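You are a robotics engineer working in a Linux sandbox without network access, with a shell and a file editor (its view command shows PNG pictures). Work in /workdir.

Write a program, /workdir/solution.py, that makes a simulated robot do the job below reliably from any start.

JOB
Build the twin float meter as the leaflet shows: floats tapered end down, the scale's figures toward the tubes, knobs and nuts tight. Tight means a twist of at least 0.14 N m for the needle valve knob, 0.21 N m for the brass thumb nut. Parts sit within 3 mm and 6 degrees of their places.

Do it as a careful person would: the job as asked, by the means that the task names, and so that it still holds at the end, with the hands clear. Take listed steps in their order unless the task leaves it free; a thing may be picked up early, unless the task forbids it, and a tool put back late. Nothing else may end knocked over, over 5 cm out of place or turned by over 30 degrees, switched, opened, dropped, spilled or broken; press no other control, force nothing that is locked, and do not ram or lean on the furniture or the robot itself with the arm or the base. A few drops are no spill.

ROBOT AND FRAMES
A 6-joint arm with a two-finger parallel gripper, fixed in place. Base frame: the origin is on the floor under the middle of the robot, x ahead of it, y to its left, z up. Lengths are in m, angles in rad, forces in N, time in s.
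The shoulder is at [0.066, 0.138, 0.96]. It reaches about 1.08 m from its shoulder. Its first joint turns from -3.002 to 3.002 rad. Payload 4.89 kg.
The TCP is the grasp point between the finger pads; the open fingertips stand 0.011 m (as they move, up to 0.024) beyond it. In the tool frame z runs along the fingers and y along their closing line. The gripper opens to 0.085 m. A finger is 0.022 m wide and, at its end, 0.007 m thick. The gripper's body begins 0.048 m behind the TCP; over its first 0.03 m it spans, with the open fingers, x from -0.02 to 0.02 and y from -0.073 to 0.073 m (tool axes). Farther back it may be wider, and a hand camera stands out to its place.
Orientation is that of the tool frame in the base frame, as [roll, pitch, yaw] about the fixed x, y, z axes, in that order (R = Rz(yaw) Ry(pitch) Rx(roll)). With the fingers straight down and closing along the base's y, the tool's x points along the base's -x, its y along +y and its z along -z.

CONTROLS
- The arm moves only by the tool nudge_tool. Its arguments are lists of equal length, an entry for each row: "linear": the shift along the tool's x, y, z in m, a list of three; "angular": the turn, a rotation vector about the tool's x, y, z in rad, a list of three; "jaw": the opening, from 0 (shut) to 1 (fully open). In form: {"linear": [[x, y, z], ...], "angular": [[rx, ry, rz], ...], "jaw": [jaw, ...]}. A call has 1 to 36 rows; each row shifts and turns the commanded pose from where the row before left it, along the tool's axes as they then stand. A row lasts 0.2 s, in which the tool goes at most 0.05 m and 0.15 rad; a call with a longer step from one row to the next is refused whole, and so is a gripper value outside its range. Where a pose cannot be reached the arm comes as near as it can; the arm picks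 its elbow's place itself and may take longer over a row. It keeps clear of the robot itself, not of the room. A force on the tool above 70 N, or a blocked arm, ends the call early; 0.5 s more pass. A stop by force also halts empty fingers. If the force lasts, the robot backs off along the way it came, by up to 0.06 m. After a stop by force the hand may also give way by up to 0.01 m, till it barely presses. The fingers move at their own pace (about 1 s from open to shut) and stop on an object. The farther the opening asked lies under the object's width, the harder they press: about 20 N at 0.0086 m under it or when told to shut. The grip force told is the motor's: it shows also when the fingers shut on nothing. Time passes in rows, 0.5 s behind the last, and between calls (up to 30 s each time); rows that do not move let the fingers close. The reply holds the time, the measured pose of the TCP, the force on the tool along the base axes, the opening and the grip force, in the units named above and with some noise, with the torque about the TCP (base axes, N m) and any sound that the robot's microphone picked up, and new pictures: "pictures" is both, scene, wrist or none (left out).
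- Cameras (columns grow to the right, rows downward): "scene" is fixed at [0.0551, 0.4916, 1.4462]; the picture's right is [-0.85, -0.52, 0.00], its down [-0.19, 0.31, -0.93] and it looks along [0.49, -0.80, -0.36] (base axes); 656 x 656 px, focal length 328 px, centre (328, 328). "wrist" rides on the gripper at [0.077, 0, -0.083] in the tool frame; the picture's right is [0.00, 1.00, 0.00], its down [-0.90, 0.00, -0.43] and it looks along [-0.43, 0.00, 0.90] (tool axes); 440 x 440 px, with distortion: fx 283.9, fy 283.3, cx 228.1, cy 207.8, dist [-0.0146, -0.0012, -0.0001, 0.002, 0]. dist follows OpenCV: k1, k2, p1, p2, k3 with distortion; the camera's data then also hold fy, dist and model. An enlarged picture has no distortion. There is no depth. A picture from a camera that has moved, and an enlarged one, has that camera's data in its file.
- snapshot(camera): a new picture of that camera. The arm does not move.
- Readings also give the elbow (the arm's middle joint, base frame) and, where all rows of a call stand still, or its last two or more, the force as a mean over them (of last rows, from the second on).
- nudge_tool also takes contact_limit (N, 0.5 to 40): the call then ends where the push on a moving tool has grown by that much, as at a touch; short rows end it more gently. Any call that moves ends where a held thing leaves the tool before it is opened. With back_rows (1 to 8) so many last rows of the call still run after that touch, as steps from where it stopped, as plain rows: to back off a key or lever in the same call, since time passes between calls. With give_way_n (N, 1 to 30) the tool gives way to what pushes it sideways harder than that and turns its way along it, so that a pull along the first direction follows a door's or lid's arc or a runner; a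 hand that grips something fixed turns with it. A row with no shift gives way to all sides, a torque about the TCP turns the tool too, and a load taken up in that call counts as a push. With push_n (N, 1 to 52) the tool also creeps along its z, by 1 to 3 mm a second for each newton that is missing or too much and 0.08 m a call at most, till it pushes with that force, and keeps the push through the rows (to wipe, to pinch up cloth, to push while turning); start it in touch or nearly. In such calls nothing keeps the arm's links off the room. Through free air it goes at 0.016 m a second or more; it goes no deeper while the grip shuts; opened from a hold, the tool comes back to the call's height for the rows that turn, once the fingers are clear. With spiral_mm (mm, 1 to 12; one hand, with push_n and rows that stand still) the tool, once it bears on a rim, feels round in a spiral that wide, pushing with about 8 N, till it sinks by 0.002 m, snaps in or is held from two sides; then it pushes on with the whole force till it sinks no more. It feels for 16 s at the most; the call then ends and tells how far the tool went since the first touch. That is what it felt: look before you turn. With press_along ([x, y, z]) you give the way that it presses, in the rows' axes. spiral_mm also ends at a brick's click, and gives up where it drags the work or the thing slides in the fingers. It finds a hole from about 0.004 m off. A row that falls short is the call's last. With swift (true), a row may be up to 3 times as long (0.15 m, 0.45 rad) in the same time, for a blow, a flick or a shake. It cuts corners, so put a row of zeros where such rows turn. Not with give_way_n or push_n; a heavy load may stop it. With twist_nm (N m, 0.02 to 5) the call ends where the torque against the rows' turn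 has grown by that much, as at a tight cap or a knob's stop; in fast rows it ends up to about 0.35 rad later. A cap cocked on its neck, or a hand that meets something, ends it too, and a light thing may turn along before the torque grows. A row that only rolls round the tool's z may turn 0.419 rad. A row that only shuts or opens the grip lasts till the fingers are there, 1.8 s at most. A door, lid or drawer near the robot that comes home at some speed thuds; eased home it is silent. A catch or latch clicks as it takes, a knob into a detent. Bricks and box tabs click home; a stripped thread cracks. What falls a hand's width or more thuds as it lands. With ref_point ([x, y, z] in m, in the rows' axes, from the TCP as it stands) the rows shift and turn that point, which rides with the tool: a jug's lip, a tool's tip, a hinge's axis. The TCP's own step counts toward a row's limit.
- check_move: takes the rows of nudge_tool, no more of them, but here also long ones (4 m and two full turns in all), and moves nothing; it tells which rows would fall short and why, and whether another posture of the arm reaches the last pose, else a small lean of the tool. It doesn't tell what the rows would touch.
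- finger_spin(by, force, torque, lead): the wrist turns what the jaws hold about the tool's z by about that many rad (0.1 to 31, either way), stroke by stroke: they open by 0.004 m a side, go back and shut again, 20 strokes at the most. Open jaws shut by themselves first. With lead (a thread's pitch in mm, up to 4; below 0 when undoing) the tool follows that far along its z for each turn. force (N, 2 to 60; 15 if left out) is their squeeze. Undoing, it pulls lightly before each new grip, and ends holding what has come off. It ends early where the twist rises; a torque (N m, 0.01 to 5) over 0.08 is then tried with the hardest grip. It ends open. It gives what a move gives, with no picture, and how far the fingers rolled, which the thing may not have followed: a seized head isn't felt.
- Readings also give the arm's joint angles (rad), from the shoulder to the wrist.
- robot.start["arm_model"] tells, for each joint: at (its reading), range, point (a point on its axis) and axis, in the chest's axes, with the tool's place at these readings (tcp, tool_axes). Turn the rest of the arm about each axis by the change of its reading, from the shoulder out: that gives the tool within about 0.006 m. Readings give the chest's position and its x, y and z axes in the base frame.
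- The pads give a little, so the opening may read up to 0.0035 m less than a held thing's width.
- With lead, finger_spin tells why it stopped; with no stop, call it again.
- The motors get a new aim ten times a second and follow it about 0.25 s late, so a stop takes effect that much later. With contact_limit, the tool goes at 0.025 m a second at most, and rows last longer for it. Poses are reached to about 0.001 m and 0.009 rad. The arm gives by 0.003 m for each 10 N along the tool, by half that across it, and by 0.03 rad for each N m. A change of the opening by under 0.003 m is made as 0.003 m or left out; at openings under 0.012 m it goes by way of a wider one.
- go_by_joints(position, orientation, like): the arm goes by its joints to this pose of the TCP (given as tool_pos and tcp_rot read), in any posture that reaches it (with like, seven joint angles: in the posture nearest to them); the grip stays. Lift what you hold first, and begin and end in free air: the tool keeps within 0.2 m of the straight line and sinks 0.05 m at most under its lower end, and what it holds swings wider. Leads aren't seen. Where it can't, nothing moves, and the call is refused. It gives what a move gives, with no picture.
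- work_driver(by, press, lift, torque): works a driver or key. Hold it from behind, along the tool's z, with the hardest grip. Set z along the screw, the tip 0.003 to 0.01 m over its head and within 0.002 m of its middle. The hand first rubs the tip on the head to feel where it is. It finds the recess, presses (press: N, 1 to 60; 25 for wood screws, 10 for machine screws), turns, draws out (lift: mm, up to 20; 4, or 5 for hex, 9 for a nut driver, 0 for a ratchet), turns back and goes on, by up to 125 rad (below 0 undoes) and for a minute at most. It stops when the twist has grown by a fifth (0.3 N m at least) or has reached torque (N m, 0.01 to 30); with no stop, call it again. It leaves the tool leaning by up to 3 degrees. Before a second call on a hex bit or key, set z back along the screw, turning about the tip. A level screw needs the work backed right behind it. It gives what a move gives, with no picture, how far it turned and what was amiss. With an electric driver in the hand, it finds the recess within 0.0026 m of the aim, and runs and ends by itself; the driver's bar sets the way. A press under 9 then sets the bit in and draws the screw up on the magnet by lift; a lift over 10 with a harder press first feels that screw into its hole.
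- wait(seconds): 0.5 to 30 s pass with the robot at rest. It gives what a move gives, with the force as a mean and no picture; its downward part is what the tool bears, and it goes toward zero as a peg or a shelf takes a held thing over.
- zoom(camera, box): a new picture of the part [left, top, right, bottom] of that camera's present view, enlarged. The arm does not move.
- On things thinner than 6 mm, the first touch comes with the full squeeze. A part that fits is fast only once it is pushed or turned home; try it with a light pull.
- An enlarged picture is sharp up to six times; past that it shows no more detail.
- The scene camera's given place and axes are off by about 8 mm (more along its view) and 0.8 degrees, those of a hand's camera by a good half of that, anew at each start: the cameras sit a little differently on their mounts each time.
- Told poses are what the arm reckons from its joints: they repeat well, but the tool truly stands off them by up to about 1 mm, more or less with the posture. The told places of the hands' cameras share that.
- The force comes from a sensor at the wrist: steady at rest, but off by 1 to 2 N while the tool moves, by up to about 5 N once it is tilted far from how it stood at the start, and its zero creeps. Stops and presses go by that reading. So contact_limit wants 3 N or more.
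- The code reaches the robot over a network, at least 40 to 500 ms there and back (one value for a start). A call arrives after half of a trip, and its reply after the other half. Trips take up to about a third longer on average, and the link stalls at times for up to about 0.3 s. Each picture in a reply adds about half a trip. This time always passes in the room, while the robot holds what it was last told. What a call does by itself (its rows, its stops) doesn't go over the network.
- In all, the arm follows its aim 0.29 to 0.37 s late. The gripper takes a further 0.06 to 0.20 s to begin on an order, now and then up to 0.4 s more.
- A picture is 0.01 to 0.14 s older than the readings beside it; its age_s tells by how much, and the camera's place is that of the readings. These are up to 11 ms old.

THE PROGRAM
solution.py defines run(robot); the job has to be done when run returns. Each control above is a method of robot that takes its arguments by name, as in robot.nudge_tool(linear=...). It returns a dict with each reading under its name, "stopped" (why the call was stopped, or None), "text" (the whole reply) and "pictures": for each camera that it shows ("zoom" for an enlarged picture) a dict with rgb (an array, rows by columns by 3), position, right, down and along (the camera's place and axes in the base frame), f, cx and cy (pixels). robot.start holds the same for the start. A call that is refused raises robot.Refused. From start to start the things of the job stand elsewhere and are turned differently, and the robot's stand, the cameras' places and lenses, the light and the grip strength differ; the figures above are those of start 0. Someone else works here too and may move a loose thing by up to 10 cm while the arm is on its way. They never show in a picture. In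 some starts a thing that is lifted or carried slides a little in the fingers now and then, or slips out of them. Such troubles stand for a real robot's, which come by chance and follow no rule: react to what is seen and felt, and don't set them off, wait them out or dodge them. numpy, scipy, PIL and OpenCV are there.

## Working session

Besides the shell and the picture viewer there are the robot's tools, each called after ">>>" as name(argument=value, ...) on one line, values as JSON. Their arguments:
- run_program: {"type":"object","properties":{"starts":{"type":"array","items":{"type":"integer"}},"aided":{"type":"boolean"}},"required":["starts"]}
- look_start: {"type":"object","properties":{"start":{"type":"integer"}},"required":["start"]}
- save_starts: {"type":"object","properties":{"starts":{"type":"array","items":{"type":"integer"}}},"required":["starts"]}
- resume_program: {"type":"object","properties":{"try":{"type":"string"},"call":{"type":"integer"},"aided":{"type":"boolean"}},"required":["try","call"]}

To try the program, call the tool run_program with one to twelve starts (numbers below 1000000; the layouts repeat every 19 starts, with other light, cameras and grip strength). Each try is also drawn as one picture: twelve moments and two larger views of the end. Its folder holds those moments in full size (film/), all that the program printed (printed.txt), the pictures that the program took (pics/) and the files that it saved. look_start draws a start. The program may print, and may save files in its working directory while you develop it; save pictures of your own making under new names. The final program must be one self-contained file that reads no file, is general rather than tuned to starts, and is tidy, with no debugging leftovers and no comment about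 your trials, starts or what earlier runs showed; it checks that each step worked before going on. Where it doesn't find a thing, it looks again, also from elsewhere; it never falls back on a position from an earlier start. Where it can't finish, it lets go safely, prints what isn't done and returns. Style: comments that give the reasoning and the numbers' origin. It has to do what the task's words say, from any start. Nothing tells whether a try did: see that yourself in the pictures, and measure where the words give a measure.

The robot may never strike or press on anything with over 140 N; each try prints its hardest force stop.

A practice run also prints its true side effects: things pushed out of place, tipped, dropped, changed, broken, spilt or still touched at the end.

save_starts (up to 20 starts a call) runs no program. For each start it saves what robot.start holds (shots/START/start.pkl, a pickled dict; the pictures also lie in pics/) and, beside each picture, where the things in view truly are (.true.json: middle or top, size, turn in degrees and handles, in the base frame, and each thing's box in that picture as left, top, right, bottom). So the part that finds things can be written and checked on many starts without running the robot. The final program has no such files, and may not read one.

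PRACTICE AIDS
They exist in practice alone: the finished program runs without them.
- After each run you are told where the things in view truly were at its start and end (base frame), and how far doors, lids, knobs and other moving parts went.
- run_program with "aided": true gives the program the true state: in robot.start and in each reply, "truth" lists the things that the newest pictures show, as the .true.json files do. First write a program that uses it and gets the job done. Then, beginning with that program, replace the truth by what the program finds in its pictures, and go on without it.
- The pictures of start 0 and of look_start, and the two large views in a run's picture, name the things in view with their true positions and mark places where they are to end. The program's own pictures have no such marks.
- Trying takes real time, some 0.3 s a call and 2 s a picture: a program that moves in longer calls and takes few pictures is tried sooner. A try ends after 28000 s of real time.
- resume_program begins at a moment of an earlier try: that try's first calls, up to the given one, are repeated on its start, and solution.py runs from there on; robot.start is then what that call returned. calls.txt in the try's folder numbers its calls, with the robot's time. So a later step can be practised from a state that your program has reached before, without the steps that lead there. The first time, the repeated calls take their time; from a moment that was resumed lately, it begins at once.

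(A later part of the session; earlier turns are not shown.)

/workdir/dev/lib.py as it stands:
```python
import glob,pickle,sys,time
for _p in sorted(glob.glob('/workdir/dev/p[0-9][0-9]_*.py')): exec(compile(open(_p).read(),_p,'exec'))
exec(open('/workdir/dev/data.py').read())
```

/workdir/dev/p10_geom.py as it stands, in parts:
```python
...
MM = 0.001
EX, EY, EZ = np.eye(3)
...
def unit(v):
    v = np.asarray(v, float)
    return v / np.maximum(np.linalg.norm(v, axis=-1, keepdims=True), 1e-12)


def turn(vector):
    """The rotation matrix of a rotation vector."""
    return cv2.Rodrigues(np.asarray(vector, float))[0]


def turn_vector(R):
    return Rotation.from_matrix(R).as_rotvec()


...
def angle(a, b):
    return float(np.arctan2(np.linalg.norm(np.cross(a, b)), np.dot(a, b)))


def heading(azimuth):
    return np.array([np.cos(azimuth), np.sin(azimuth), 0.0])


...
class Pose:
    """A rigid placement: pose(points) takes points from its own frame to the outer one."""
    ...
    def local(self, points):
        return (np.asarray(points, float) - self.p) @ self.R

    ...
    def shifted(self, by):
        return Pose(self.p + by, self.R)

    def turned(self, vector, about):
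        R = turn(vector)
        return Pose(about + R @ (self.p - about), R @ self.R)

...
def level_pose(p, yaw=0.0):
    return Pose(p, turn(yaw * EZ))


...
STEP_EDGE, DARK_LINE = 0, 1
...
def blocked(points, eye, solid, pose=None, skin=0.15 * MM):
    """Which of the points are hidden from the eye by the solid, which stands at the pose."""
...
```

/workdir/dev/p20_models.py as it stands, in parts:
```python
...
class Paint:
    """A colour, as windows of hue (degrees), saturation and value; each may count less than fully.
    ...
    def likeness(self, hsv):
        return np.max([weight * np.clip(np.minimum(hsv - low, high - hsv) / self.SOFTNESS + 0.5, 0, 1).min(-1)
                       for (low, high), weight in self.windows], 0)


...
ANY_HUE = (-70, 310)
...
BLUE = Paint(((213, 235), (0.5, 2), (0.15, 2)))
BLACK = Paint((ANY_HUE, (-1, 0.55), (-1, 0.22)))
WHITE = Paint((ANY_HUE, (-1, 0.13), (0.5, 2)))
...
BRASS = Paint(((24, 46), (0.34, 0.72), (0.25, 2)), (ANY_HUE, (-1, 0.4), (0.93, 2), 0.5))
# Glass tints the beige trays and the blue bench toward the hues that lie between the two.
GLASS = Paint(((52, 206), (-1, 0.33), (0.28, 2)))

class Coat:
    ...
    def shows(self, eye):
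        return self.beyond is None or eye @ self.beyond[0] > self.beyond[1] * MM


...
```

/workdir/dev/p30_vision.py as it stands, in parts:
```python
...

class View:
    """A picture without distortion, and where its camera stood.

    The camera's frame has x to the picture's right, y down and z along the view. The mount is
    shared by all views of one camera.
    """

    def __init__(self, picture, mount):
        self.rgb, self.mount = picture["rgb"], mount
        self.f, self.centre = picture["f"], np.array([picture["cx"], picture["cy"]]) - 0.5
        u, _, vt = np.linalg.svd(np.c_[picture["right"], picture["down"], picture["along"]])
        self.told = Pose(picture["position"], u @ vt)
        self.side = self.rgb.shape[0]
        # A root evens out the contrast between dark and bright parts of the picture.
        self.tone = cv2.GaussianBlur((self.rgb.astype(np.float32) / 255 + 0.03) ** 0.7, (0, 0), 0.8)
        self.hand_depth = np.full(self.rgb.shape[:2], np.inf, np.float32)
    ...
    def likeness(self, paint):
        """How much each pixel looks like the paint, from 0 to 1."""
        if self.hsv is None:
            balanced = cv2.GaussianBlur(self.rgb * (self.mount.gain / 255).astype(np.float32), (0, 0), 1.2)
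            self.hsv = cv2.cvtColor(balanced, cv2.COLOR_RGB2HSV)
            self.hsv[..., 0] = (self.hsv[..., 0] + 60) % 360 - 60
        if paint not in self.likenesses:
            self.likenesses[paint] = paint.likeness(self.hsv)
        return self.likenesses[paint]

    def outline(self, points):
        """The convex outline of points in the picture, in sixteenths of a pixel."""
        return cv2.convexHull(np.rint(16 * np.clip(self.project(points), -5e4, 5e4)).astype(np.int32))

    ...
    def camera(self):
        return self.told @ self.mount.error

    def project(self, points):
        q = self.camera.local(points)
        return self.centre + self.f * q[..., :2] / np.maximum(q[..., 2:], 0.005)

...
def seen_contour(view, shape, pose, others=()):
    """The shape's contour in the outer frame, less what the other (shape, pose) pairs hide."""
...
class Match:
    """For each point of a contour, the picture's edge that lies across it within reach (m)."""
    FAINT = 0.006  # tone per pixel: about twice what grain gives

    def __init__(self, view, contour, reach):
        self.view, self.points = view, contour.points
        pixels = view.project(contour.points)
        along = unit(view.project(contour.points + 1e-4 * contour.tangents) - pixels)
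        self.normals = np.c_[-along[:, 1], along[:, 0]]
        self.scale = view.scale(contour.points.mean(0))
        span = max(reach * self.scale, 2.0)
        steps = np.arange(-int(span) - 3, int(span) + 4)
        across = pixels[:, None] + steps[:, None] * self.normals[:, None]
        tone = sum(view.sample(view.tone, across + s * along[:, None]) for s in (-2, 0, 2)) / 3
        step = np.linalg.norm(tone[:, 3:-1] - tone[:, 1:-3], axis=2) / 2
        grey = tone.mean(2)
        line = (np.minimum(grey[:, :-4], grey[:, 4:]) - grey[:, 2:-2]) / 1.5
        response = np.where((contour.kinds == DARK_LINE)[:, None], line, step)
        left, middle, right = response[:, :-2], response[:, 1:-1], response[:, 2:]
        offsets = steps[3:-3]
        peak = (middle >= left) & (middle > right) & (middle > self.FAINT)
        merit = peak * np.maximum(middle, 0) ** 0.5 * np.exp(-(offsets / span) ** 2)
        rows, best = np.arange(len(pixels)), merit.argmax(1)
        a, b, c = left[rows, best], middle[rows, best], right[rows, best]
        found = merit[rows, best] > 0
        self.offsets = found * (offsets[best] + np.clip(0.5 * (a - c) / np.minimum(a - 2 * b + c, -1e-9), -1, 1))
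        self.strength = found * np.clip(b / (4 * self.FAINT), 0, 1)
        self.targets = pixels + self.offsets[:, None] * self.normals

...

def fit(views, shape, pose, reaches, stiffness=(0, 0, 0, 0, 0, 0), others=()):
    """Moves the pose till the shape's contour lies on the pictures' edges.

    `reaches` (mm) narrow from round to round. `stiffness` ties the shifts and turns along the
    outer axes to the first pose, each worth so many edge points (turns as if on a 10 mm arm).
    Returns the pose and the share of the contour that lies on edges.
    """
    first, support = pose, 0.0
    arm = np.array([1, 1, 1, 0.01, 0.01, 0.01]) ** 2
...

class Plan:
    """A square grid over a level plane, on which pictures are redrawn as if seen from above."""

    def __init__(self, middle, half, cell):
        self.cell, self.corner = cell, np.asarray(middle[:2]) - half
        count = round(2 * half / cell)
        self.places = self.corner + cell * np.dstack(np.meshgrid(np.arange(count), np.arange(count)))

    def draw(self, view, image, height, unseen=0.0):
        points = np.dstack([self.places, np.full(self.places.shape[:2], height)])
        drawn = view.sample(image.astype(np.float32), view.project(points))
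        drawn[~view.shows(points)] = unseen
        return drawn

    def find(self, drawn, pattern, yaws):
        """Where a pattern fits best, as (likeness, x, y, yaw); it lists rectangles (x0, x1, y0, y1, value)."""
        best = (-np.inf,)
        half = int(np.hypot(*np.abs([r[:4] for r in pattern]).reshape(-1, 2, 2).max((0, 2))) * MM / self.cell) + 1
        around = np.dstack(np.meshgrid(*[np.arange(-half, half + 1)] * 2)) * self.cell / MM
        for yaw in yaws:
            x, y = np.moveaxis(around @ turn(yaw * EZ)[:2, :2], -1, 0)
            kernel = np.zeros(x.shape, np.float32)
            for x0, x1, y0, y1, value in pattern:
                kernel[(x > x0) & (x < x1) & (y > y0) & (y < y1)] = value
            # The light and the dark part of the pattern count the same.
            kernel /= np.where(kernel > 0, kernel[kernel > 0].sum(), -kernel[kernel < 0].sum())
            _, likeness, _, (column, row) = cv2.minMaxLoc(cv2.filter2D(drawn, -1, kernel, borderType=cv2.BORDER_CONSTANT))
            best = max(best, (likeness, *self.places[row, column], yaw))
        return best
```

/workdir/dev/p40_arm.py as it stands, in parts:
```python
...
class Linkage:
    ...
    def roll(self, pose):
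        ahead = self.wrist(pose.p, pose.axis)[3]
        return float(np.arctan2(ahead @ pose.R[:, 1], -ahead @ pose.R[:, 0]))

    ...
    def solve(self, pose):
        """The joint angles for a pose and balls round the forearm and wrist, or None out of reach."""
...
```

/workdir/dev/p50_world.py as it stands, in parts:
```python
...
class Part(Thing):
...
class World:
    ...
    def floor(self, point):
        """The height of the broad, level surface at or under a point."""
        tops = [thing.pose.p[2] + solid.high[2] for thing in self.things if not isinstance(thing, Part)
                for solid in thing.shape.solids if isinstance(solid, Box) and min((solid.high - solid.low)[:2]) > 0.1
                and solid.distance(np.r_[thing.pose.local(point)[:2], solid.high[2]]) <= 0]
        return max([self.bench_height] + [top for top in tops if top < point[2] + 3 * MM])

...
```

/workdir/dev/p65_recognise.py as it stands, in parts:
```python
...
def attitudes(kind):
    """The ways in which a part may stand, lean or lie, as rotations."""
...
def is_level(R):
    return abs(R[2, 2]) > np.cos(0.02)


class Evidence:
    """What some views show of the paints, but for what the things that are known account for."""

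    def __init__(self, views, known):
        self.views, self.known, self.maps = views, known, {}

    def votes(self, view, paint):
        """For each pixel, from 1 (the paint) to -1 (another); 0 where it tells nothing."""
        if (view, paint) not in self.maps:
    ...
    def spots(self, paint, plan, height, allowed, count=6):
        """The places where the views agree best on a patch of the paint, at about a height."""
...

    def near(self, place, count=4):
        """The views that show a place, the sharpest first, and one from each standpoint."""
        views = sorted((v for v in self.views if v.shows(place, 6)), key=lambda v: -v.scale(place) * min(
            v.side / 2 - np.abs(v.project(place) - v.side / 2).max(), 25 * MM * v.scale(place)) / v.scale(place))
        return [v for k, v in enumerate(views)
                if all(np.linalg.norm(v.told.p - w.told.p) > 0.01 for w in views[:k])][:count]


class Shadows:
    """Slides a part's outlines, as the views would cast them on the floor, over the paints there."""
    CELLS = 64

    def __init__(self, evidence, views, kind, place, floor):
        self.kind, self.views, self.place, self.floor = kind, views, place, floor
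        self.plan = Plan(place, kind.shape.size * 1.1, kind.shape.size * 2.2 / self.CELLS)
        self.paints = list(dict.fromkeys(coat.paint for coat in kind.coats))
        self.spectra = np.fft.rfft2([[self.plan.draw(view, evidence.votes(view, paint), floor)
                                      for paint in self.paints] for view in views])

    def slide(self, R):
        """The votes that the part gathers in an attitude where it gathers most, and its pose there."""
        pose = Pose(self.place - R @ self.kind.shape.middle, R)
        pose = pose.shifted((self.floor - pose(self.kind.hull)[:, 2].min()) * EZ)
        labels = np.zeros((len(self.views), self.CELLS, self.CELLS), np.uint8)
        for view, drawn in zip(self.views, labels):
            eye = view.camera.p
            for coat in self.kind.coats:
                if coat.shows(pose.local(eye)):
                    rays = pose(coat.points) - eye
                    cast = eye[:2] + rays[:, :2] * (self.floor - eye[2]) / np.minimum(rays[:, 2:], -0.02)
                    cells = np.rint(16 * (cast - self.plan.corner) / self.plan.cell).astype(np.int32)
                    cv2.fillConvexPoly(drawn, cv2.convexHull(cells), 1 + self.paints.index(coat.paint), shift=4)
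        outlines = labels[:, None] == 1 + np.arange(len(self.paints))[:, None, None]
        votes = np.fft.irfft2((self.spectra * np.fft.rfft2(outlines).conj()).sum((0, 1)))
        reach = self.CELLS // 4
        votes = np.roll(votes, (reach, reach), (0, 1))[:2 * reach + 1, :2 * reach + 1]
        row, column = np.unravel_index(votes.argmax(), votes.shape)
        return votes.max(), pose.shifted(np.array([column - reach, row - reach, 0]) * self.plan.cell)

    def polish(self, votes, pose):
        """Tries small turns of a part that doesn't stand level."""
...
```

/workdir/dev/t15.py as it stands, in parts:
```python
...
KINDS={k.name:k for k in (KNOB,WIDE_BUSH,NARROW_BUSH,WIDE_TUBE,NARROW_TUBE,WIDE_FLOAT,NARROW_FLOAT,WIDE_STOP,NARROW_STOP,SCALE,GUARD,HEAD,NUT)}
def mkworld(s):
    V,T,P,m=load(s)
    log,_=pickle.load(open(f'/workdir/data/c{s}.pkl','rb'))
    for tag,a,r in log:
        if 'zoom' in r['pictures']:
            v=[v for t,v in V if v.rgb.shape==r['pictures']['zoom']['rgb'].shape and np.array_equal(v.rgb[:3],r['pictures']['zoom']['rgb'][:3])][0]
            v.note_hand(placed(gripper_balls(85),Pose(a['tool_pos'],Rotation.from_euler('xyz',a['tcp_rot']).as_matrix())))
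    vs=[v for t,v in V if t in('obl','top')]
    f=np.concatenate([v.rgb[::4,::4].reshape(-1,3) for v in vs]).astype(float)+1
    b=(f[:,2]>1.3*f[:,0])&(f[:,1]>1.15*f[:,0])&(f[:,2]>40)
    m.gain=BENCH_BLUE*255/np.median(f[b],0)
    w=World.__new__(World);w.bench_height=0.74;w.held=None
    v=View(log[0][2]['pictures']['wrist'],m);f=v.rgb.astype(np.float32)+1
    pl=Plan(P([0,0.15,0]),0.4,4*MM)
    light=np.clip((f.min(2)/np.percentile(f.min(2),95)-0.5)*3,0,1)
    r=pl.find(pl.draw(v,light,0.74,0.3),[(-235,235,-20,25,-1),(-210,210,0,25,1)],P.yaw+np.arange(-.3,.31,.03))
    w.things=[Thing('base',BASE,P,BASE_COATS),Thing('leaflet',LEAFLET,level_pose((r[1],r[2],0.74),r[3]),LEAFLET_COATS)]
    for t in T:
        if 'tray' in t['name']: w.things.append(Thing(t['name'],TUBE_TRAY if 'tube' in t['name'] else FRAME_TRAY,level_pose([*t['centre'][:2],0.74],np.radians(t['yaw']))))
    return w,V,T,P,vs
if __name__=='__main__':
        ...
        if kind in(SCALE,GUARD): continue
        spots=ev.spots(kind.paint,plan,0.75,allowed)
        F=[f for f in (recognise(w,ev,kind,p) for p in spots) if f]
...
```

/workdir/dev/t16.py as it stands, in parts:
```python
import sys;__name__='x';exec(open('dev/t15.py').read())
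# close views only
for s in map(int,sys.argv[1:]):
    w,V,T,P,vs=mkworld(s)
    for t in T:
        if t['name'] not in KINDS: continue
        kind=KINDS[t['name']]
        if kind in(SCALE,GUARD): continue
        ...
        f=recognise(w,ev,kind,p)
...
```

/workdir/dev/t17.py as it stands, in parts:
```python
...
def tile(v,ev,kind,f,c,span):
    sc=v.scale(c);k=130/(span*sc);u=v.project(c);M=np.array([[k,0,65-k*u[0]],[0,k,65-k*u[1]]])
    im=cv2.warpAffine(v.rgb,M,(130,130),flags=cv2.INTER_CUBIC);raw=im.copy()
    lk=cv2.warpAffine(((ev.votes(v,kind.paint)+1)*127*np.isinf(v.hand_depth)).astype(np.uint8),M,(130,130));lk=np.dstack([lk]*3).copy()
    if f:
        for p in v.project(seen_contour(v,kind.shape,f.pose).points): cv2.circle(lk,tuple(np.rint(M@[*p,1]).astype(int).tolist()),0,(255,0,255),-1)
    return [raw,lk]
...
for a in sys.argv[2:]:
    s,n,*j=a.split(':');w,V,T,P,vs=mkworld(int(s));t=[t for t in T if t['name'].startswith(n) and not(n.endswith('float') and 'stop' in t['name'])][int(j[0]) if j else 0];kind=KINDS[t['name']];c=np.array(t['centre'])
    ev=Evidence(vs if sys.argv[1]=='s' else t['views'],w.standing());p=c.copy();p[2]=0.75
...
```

View /workdir/pics/a.png

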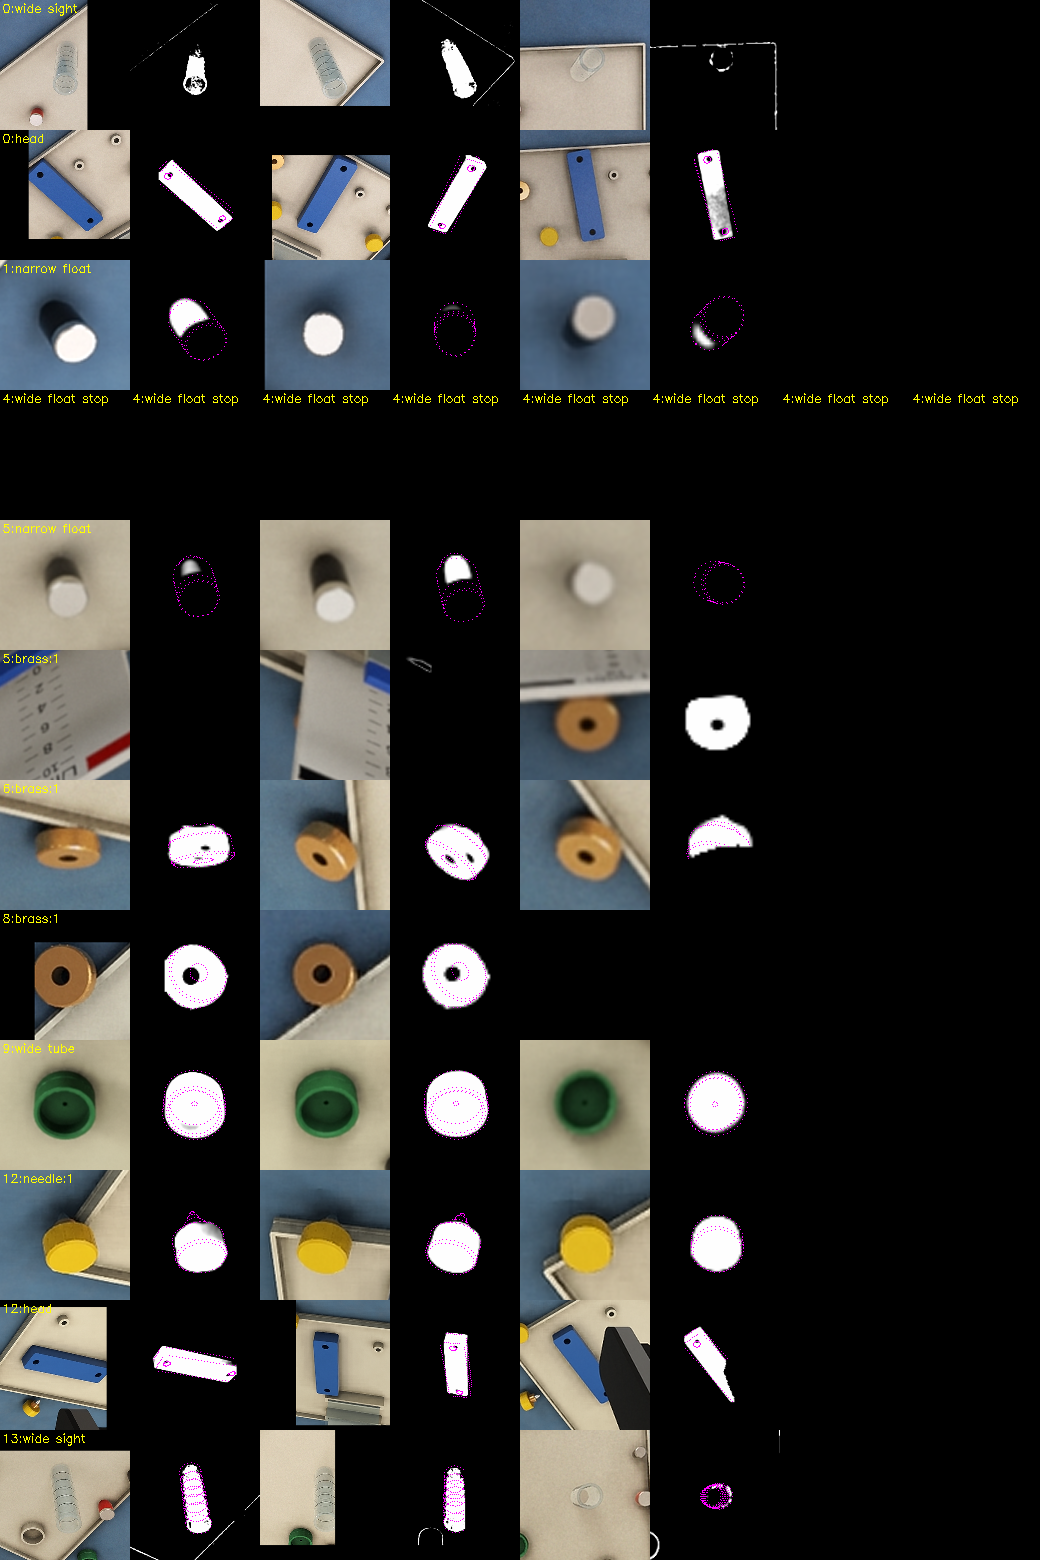

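```bash
cd /workdir; python3 - <<'E'
p='/workdir/dev/p30_vision.py';s=open(p).read()
a=s.index('def fit(views');b=s.index('class Plan:')
s=s[:a]+'''class Fit:
    """Moves a pose till the shape's contour lies on the pictures' edges.

    `reaches` (mm) narrow from round to round; before them, each picture is searched as far as
    `search` (mm) for where the contour fits as a whole. `stiffness` ties the shifts and turns
    along the outer axes to the first pose, each worth so many edge points (turns as if on a 10 mm
    arm). Told places are off by up to 1 mm with the posture, so each view keeps a small shift of
    its own, in `slack`. `support` is the share of the contour that lies on edges.
    """
    LEVER = np.array([1, 1, 1, 0.01, 0.01, 0.01]) ** 2
    SLACK_STIFFNESS = 3.0

    def __init__(self, views, shape, pose, reaches, stiffness=(0, 0, 0, 0, 0, 0), others=(), search=0):
        self.views, self.shape, self.others, self.first = views, shape, others, pose
        self.pose, self.slack, self.support, self.points = pose, np.zeros((len(views), 3)), 0.0, 0
        if search:
            self.slack += [self.search(view, search * MM) for view in views]
        for reach in reaches:
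            self.step(reach * MM, np.asarray(stiffness) * self.LEVER)

    def search(self, view, reach):
        contour, middle = seen_contour(view, self.shape, self.pose, self.others), self.pose(self.shape.middle)
        if len(contour.points) < 6:
            return np.zeros(3)
        span = int(min(reach * view.scale(middle), 80)) + 1
        pixels = view.project(contour.points)
        along = view.project(contour.points + 1e-4 * contour.tangents) - pixels
        sectors = np.rint(np.arctan2(along[:, 0], -along[:, 1]) / np.pi * view.SECTORS).astype(int) % view.SECTORS
        maps, total = np.pad(view.edge_maps, [(0, 0), (0, 0), (span, span), (span, span)]), 0.0
        for kind, sector, (column, row) in zip(contour.kinds, sectors, np.rint(pixels).astype(int)):
            total = total + maps[kind, sector, row:row + 2 * span + 1, column:column + 2 * span + 1].astype(np.float32)
        # Of two places that fit alike, the nearer wins.
        away = np.indices(total.shape)[::-1] - span
        best = (total * (1 - 0.15 * (away ** 2).sum(0) / span ** 2)).argmax()
        return view.camera.R[:, :2] @ away.reshape(2, -1)[:, best] / view.scale(middle)

    def step(self, reach, stiffness):
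        middle, count = self.pose(self.shape.middle), len(self.views)
        gone = np.r_[middle - self.first(self.shape.middle), turn_vector(self.pose.R @ self.first.R.T), self.slack.ravel()]
        ties = np.r_[stiffness, np.full(3 * count, self.SLACK_STIFFNESS if count > 1 else 1e4)]
        normal, pull = np.diag(ties + 0.1 * np.r_[self.LEVER, np.ones(3 * count)]), -ties * gone
        supports = [[0.0]]
        for k, view in enumerate(self.views):
            contour = seen_contour(view, self.shape, self.pose.shifted(self.slack[k]), self.others)
            if len(contour.points) >= 6:
                match = Match(view, contour, reach)
                weights, slopes = match.weights(reach / 2), match.slopes(middle + self.slack[k])
                slopes = np.c_[slopes, np.kron(np.eye(count)[k], slopes[:, :3])]
                normal += slopes.T @ (slopes * weights[:, None])
                pull += slopes.T @ (weights * match.offsets / match.scale)
                supports.append(match.weights(0.35 * MM))
        step = np.linalg.solve(normal, pull)
        self.pose, self.slack = self.pose.turned(step[3:6], middle).shifted(step[:3]), self.slack + step[6:].reshape(-1, 3)
        supports = np.concatenate(supports)
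        self.support, self.points = float(supports.mean()), len(supports)


'''+s[b:]
s=s.replace('''            self.likenesses[paint] = paint.likeness(self.hsv)
        return self.likenesses[paint]
''','''            # The median drops the thin seams in which two other colours mix to this one.
            self.likenesses[paint] = cv2.medianBlur(paint.likeness(self.hsv), 5)
        return self.likenesses[paint]

    @functools.cached_property
    def edge_maps(self):
        """For step edges and dark lines, and for each sector of their normal: where they are, 0 to 255."""
        dx, dy = (cv2.Sobel(self.tone, -1, *order, scale=1 / 8) for order in ((1, 0), (0, 1)))
        strength, grey = np.sqrt((dx ** 2 + dy ** 2).sum(2)) + 1e-6, self.tone.mean(2)
        crest = (strength / cv2.dilate(strength, np.ones((5, 5)))) ** 4 * np.minimum(strength / (4 * FAINT), 1)
        maps = np.zeros((2, self.SECTORS, *grey.shape), np.uint8)
        for k in range(self.SECTORS):
            x, y, _ = heading(np.pi * k / self.SECTORS).tolist()
            beside = [cv2.warpAffine(grey, np.array([[1, 0, s * x], [0, 1, s * y]]), grey.shape,
                                     borderMode=cv2.BORDER_REPLICATE) for s in (-2, 2)]
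            step = crest * (((x * dx + y * dy) ** 2).sum(2) / strength ** 2) ** 4
            line = np.clip((np.minimum(*beside) - grey - FAINT) / (4 * FAINT), 0, 1)
            for kind, found in ((STEP_EDGE, step), (DARK_LINE, line)):
                maps[kind, k] = 255 * cv2.GaussianBlur(cv2.dilate(found, np.ones((3, 3))), (0, 0), 1)
        return maps
''')
s=s.replace('''    shared by all views of one camera.
    """
''','''    shared by all views of one camera.
    """
    SECTORS = 8
''').replace('''    FAINT = 0.006  # tone per pixel: about twice what grain gives
''','').replace('self.FAINT','FAINT').replace('''class View:''','''FAINT = 0.006  # the faintest edge, in tone per pixel: about twice what grain gives


class View:''')
open(p,'w').write(s)

p='/workdir/dev/p20_models.py';s=open(p).read()
s=s.replace('''# Glass tints the beige trays and the blue bench toward the hues that lie between the two.
GLASS = Paint(((52, 206), (-1, 0.33), (0.28, 2)))''','''# Glass tints the beige trays and the blue bench toward the hues that lie between the two. Seen
# steeply it hardly does, so their own colours speak only a little against it.
GLASS = Paint(((52, 206), (-1, 0.33), (0.28, 2)), (ANY_HUE, (-1, 2), (-1, 2), 0.33))''')
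s=s.replace("BLACK = Paint((ANY_HUE, (-1, 0.55), (-1, 0.22)))","BLACK = Paint((ANY_HUE, (-1, 0.55), (-1, 0.24)), (ANY_HUE, (-1, 0.55), (-1, 0.33), 0.5))")
open(p,'w').write(s)

p='/workdir/dev/p65_recognise.py';s=open(p).read()
a=s.index('    def near(self')
s=s[:a]+'''    def near(self, place, count=4):
        """The views that show a place, one from each standpoint, those that show it best first."""
        def room(view):
            return min(view.side / 2 - np.abs(view.project(place) - view.side / 2).max(), 0.04 * view.scale(place))
        views = sorted((v for v in self.views if v.shows(place, 6) and in_sight(place, v.camera.p, self.known)),
                       key=room, reverse=True)
        return [v for k, v in enumerate(views)
                if all(np.linalg.norm(v.told.p - w.told.p) > 0.01 for w in views[:k])][:count]


class Shadows:
    """Slides a part's outlines, as the views would cast them on the floor, over the paints there."""
    CELLS = 64

    def __init__(self, evidence, views, kind, place, floor):
        self.kind, self.views, self.place, self.floor = kind, views, place, floor
        self.plan = Plan(place, kind.shape.size * 1.1, kind.shape.size * 2.2 / self.CELLS)
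        self.paints = list(dict.fromkeys(coat.paint for coat in kind.coats))
        self.spectra = np.fft.rfft2([[self.plan.draw(view, evidence.votes(view, paint), floor)
                                      for paint in self.paints] for view in views])

    def slide(self, R):
        """The votes that the part gathers in an attitude where it gathers most, and its pose there."""
        pose = Pose(self.place - R @ self.kind.shape.middle, R)
        pose = pose.shifted((self.floor - pose(self.kind.hull)[:, 2].min()) * EZ)
        labels = np.zeros((len(self.views), self.CELLS, self.CELLS), np.uint8)
        for view, drawn in zip(self.views, labels):
            eye = view.camera.p
            for coat in self.kind.coats:
                if coat.shows(pose.local(eye)):
                    rays = pose(coat.points) - eye
                    cast = eye[:2] + rays[:, :2] * (self.floor - eye[2]) / np.minimum(rays[:, 2:], -0.02)
                    cells = np.rint(16 * (cast - self.plan.corner) / self.plan.cell).astype(np.int32)
                    cv2.fillConvexPoly(drawn, cv2.convexHull(cells), 1 + self.paints.index(coat.paint), shift=4)
        outlines = labels[:, None] == 1 + np.arange(len(self.paints))[:, None, None]
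        votes = np.fft.irfft2((self.spectra * np.fft.rfft2(outlines).conj()).sum((0, 1)))
        reach = self.CELLS // 4
        votes = np.roll(votes, (reach, reach), (0, 1))[:2 * reach + 1, :2 * reach + 1]
        row, column = np.unravel_index(votes.argmax(), votes.shape)
        return votes.max(), pose.shifted(np.array([column - reach, row - reach, 0]) * self.plan.cell)

    def polish(self, votes, pose):
        """Tries small turns of the part; one that stands level stays so."""
        for step in (0.16, 0.08, 0.04, 0.02):
            axes = [EZ] + [unit(np.cross(pose.axis, EZ)), pose.axis][:0 if is_level(pose.R) else 2 - self.kind.turned]
            for axis in axes:
                tries = [self.slide(turn(s * step * axis) @ pose.R) for s in (-1, 1)]
                votes, pose = max([(votes, pose)] + tries, key=lambda t: t[0])
        return pose


def rest(world, kind, pose):
    """The pose moved onto the floor that its lowest point is near to."""
    points = pose(kind.hull)
    lowest = points[points[:, 2] < points[:, 2].min() + 0.5 * MM].mean(0)
    return pose.shifted((world.floor(lowest + 3 * MM * EZ) - points[:, 2].min()) * EZ)


class Finding:
    """A part fitted to some views from a first pose, and how well they bear it out.

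    `cover` is the share of its outline that has the right paint, `spill` the share of the rim
    round it that has its paint too, and `support` the share of its edges that are seen.
    """

    def __init__(self, evidence, views, kind, pose, stiffness, search):
        others = [(thing.shape, thing.pose) for thing in evidence.known
                  if np.linalg.norm(thing.middle - pose.p) < thing.shape.size / 2 + 0.12]
        fit = Fit(views, kind.shape, pose, (2, 2, 1.5, 1.5, 1, 1), stiffness, others, search)
        self.kind, self.pose, self.support, self.points = kind, fit.pose, fit.support, fit.points
        inside, outside = [[0]], [[-1]]
        for view, slack in zip(views, fit.slack):
            pose, labels = fit.pose.shifted(slack), np.zeros(view.rgb.shape[:2], np.uint8)
            for k, coat in enumerate(kind.coats):
                if coat.shows(pose.local(view.camera.p)):
                    cv2.fillConvexPoly(labels, view.outline(pose(coat.points)), k + 1, shift=4)
            scale = view.scale(pose(kind.shape.middle))
            rim = cv2.dilate(labels, np.ones((round(6 * MM * scale) | 1,) * 2)) > 0
            free, stride = np.isinf(view.hand_depth), max(round((scale * 0.7 * MM) ** 2), 1)
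            inside += [evidence.votes(view, coat.paint)[(labels == k + 1) & free][::stride] for k, coat in enumerate(kind.coats)]
            outside.append(evidence.votes(view, kind.paint)[rim & (labels == 0) & free][::stride])
        self.cover, self.spill = (np.maximum(v, 0).sum() / max(np.abs(v).sum(), 0.5 * len(v))
                                  for v in map(np.concatenate, (inside, outside)))
        discord = 0.1 * np.mean((fit.slack ** 2).sum(1)) / (2 * MM) ** 2
        self.quality = self.cover - self.spill + self.support - discord

    @property
    def middle(self):
        return self.pose(self.kind.shape.middle)


def resting(world, evidence, views, kind, pose, search):
    """The finding for a loose part: it stays on its floor, and level if it was."""
    tilting = 1e5 if is_level(pose.R) else 0
    finding = Finding(evidence, views, kind, pose, (0, 0, 1e3, tilting, tilting, 0), search)
    settled = rest(world, kind, finding.pose)
    if abs(settled.p[2] - finding.pose.p[2]) > 0.5 * MM:
        finding = Finding(evidence, views, kind, settled, (0, 0, 1e3, tilting, tilting, 0), 4)
    return finding


def recognise(world, evidence, kind, place):
    """The best finding for a part of a kind that may be near a place, or None without a view of it."""
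    for ways in (attitudes(kind)[::3], attitudes(kind)):
        views = evidence.near(place)
        if not views:
            return None
        shadows = Shadows(evidence, views, kind, place, world.floor(place))
        tries = sorted((shadows.slide(R) for R in ways), key=lambda t: -t[0])
        place = tries[0][1](kind.shape.middle)
    # Either end up is always tried, and the best few of the other attitudes that differ from each other.
    level, tilted = [], []
    for votes, pose in tries:
        picks, most = (level, 2) if is_level(pose.R) else (tilted, 3)
        if len(picks) < most and all(angle(pose.axis, other.axis) > 0.6 for other in picks):
            picks.append(shadows.polish(votes, pose))
    findings = [resting(world, evidence, views, kind, pose, 2 + kind.shape.size / 15 / MM) for pose in level + tilted]
    most = max(f.points for f in findings)
    # Edges that are found count for a pose and those that are missing against it, however many it has.
    return max(findings, key=lambda f: f.quality - f.support + (f.support - 0.3) * f.points / most + 0.04 * is_level(f.pose.R))
'''
s=s.replace('''class Evidence:''','''def in_sight(place, eye, things):
    return not any(blocked(np.array([place + 6 * MM * EZ]), eye, solid, thing.pose)[0]
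                   for thing in things for solid in thing.shape.opaque if solid.high[2] > 25 * MM)


class Evidence:''')
open(p,'w').write(s)
E
python3 - <<'E'
import re
p='/workdir/dev/t15.py';s=open(p).read()
s=s.replace("    return w,V,T,P,vs","""        if t['name'] in('scale plate','splash guard'): w.things.append(Part(KINDS[t['name']],level_pose([*t['centre'][:2],t['foot_top_z'][0]],np.radians(t['yaw']))))
    return w,V,T,P,vs""").replace("spots=ev.spots(kind.paint,plan,0.75,allowed)","spots=ev.spots(kind.paint,plan,0.79 if kind.paint is GLASS else 0.75,allowed)")
open(p,'w').write(s)
E
cat > dev/summ.py <<'E'
import re,numpy as np,collections,sys
for fn in sys.argv[1:]:
    Q=collections.defaultdict(list);F=collections.defaultdict(list)
    for l in open(fn):
        m=re.match(r'\d+ (.{18})',l)
        if not m: continue
        for q,b in re.findall(r'q(-?[\d.]+)( BAD)?',l):
            if not b: Q[m[1]].append(float(q))
        t=re.split('false|other',l)
        if len(t)>1: F[m[1]]+=[max([float(x) for x in re.findall(r'-?[\d.]+',t[1])]+[0])]
    print(fn)
    for k in Q: print(k,np.sort(Q[k])[:5],round(np.median(Q[k]),2),'false',np.sort(F[k])[-4:])
E
export OMP_NUM_THREADS=1 OPENBLAS_NUM_THREADS=1
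(timeout 550 python3 dev/t15.py $(seq 0 2 18) | sed 's/np.float64//g' > /tmp/s.txt) & timeout 550 python3 dev/t16.py $(seq 0 18) > /tmp/c.txt; wait; grep -E "BAD|NONE|time" /tmp/s.txt | cut -c1-170; echo; grep BAD /tmp/c.txt | grep -v NONE; python3 dev/summ.py /tmp/s.txt /tmp/c.txt
```

```text
time 27.7
2 brass thumb nut    n=6 | e2.5 tilt 158/22 c0.77 s0.04 e0.31 q1.03 BAD | e0.9 tilt 0/0 c0.65 s0.01 e0.50 q1.14 | false [(0.33), (0.26), (0.21)]
time 30.1
4 wide float stop    n=3 | e357.7 tilt 180/0 c0.55 s0.00 e0.19 q0.73 BAD | false [(0.73), (0.74)]
time 25.9
6 narrow float       n=6 | e107.8 tilt 138/0 c0.78 s0.15 e0.26 q0.89 BAD | false [(0.89), (0.75), (0.59), (0.79), (0.82), (0.74)]
6 brass thumb nut    n=6 | e1.0 tilt 0/0 c0.97 s0.07 e0.59 q1.49 | e3.3 tilt 161/20 c0.86 s0.01 e0.28 q1.12 BAD | false [(0.24), (0.19), (0.3), (0.31)]
time 21.9
8 brass thumb nut    n=6 | e122.3 tilt 68/21 c0.04 s0.00 e0.23 q0.27 BAD | e1.8 tilt 29/21 c0.91 s0.02 e0.33 q1.21 | false [(0.31), (0.16), (0.13), (0.26), (0.27)]
time 22.9
time 26.9
12 narrow float       n=6 | e83.0 tilt 134/0 c0.49 s0.14 e0.24 q0.58 BAD | false [(0.84), (0.74), (0.58), (0.69), (0.51), (0.52)]
12 brass thumb nut    n=6 | e1.8 tilt 6/7 c0.96 s0.09 e0.58 q1.43 | e2.4 tilt 38/20 c0.65 s0.05 e0.26 q0.85 BAD | false [(0.29), (0.22), (0.15)]
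time 27.7
time 28.9
time 28.1
time 29.3

1 brass thumb nut    n2 e3.6 tilt 0/22 c0.39 s0.04 e0.30 q0.64 BAD None
3 narrow sight tube  n2 e61.9 tilt 0/0 c0.97 s0.35 e0.21 q0.80 BAD other 1.34
4 head block         n1 e7.9 tilt 0/0 c0.88 s0.21 e0.29 q0.96 BAD None
5 head block         n2 e4.8 tilt 0/0 c0.76 s0.21 e0.21 q0.76 BAD None
5 brass thumb nut    n2 e1.6 tilt 0/17 c0.87 s0.02 e0.33 q1.18 BAD None
6 narrow sight tube  n2 e64.8 tilt 0/0 c0.93 s0.20 e0.18 q0.91 BAD other 1.30
7 brass thumb nut    n2 e1.6 tilt 12/26 c0.90 s0.02 e0.35 q1.23 BAD None
8 head block         n1 e13.9 tilt 88/0 c0.92 s0.21 e0.52 q1.23 BAD None
8 brass thumb nut    n2 e0.9 tilt 165/21 c0.91 s0.05 e0.33 q1.20 BAD None
8 brass thumb nut    n1 e4.1 tilt 56/21 c0.89 s0.09 e0.33 q1.13 BAD None
9 narrow sight tube  n2 e78.6 tilt 0/0 c0.97 s0.52 e0.21 q0.66 BAD other 1.10
10 narrow sight tube  n2 e49.6 tilt 0/0 c0.72 s0.14 e0.18 q0.69 BAD other 1.04
11 head block         n2 e4.6 tilt 0/0 c0.84 s0.19 e0.17 q0.82 BAD None
12 brass thumb nut    n2 e2.8 tilt 0/20 c0.52 s0.15 e0.32 q0.69 BAD None
14 narrow sight tube  n2 e66.2 tilt 0/0 c0.92 s0.58 e0.24 q0.58 BAD other 0.63
16 head block         n2 e16.4 tilt 102/0 c0.87 s0.02 e0.40 q1.25 BAD None
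17 wide float stop    n2 e1.2 tilt 0/10 c0.92 s0.00 e0.41 q1.32 BAD other 0.71
17 narrow sight tube  n2 e69.8 tilt 0/0 c0.77 s0.18 e0.13 q0.69 BAD other 0.76
18 narrow sight tube  n2 e46.5 tilt 0/0 c0.71 s0.14 e0.19 q0.74 BAD other 0.93
/tmp/s.txt
needle valve knob  [1.05 1.09 1.18 1.19 1.24] 1.38 false [0 0 0 0]
wide tube bush     [1.23 1.28 1.41 1.44 1.48] 1.48 false [0.84 0.85 0.87 0.87]
narrow tube bush   [0.98 1.23 1.32 1.37 1.41] 1.41 false [0.94 0.95 0.99 1.15]
wide sight tube    [0.91 1.01 1.05 1.09 1.12] 1.13 false [0.77 0.8  0.82 0.87]
narrow sight tube  [0.92 0.95 0.98 1.   1.04] 1.06 false [0.77 0.81 0.85 0.89]
wide float         [1.15 1.18 1.2  1.2  1.21] 1.21 false [0 0 0 0]
narrow float       [1.03 1.08 1.14 1.16 1.23] 1.19 false [0.88 0.89 0.93 0.96]
wide float stop    [1.05 1.23 1.38 1.42 1.43] 1.43 false [0.8  0.8  0.84 0.85]
narrow float stop  [1.2  1.27 1.31 1.32 1.36] 1.37 false [0.71 0.75 0.78 0.79]
head block         [1.28 1.47 1.52 1.54 1.54] 1.56 false [0.   0.   0.   0.93]
brass thumb nut    [0.9  0.91 0.92 1.06 1.14] 1.27 false [0.31 0.33 0.39 0.43]
/tmp/c.txt
wide tube bush     [1.79 1.81 1.82 1.82 1.83] 1.87 false [0.88 0.9  0.93 0.94]
wide sight tube    [0.97 1.01 1.04 1.07 1.09] 1.22 false [0.71 0.78 0.83 1.24]
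wide float         [1.33 1.36 1.37 1.38 1.38] 1.42 false [0.94 0.94 1.02 1.15]
wide float stop    [1.66 1.68 1.69 1.7  1.71] 1.76 false [0.73 0.75 0.76 0.76]
narrow tube bush   [1.78 1.79 1.79 1.79 1.8 ] 1.83 false [0.99 0.99 1.01 1.02]
narrow sight tube  [1.04 1.06 1.08 1.09 1.11] 1.13 false [1.1  1.3  1.34 1.69]
narrow float       [0.94 1.06 1.12 1.28 1.29] 1.37 false [0.74 0.77 0.77 1.31]
narrow float stop  [1.17 1.65 1.65 1.66 1.67] 1.7 false [0.91 0.92 0.96 1.06]
head block         [0.94 1.49 1.5  1.56 1.57] 1.63 false []
needle valve knob  [1.36 1.4  1.53 1.57 1.57] 1.67 false []
brass thumb nut    [1.11 1.31 1.52 1.55 1.56] 1.69 false []
```

```bash
cd /workdir; sed -i 's/130/190/g; s/65-k/95-k/g' dev/t17.py; python3 - <<'E'
p='/workdir/dev/t17.py';s=open(p).read()
s=s.replace("t=[t for t in T if t['name'].startswith(n) and not(n.endswith('float') and 'stop' in t['name'])][int(j[0]) if j else 0]","t=sorted([t for t in T if t['name'].startswith(n) and not(n.endswith('float') and 'stop' in t['name'])],key=lambda t:-t['tilt'])[int(j[0]) if j else 0]")
s=s.replace("r+=[np.zeros((190,190,3),np.uint8)]*(8-len(r))","N=8 if sys.argv[1]=='s' else 4;r=r[:N];r+=[np.zeros((190,190,3),np.uint8) for _ in range(N-len(r))]")
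s=s.replace("lk=np.dstack([lk]*3).copy()","lk=(np.dstack([lk]*3)//4+im//4*3).copy()")
open(p,'w').write(s)
E
python3 dev/t17.py c 1:brass 5:brass 7:brass 8:brass 8:brass:1 12:brass 2:brass 6:brass 15:brass 5:head 16:head 11:head "17:wide float stop" 8:head
```

```text
1:brass (array([ 0.0018,  0.0017, -0.0025]), 0, 22, np.float64(0.39), np.float64(0.04), 0.3)
5:brass (array([ 0.0012, -0.0014,  0.0024]), 163, 17, np.float64(0.9), np.float64(0.02), 0.38)
7:brass (array([-0.0005,  0.0013, -0.0008]), 12, 26, np.float64(0.91), np.float64(0.02), 0.35)
8:brass (array([0.0009, 0.0015, 0.0026]), 52, 21, np.float64(0.91), np.float64(0.03), 0.3)
8:brass:1 (array([-0.0004,  0.0004, -0.0008]), 8, 21, np.float64(0.88), np.float64(0.03), 0.32)
12:brass (array([-0.0009,  0.0011, -0.0025]), 0, 20, np.float64(0.52), np.float64(0.15), 0.31)
2:brass (array([0.001 , 0.0013, 0.0003]), 27, 22, np.float64(0.87), np.float64(0.08), 0.42)
6:brass (array([ 0.0016,  0.0011, -0.    ]), 20, 20, np.float64(0.86), np.float64(0.0), 0.69)
15:brass (array([-0.0012, -0.0006,  0.0001]), 22, 22, np.float64(0.92), np.float64(0.01), 0.79)
5:head (array([-0.0006,  0.0004, -0.    ]), 0, 0, np.float64(0.84), np.float64(0.0), 0.28)
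16:head (array([-0.0084,  0.0019,  0.0233]), 100, 0, np.float64(0.84), np.float64(0.07), 0.28)
11:head (array([-0.0002,  0.0006, -0.    ]), 0, 0, np.float64(0.91), np.float64(0.0), 0.63)
17:wide float stop (array([-0.0004, -0.0005,  0.0004]), 9, 10, np.float64(0.93), np.float64(0.0), 0.83)
8:head (array([ 0.0008, -0.0007, -0.    ]), 0, 0, np.float64(0.88), np.float64(0.0), 0.92)
```

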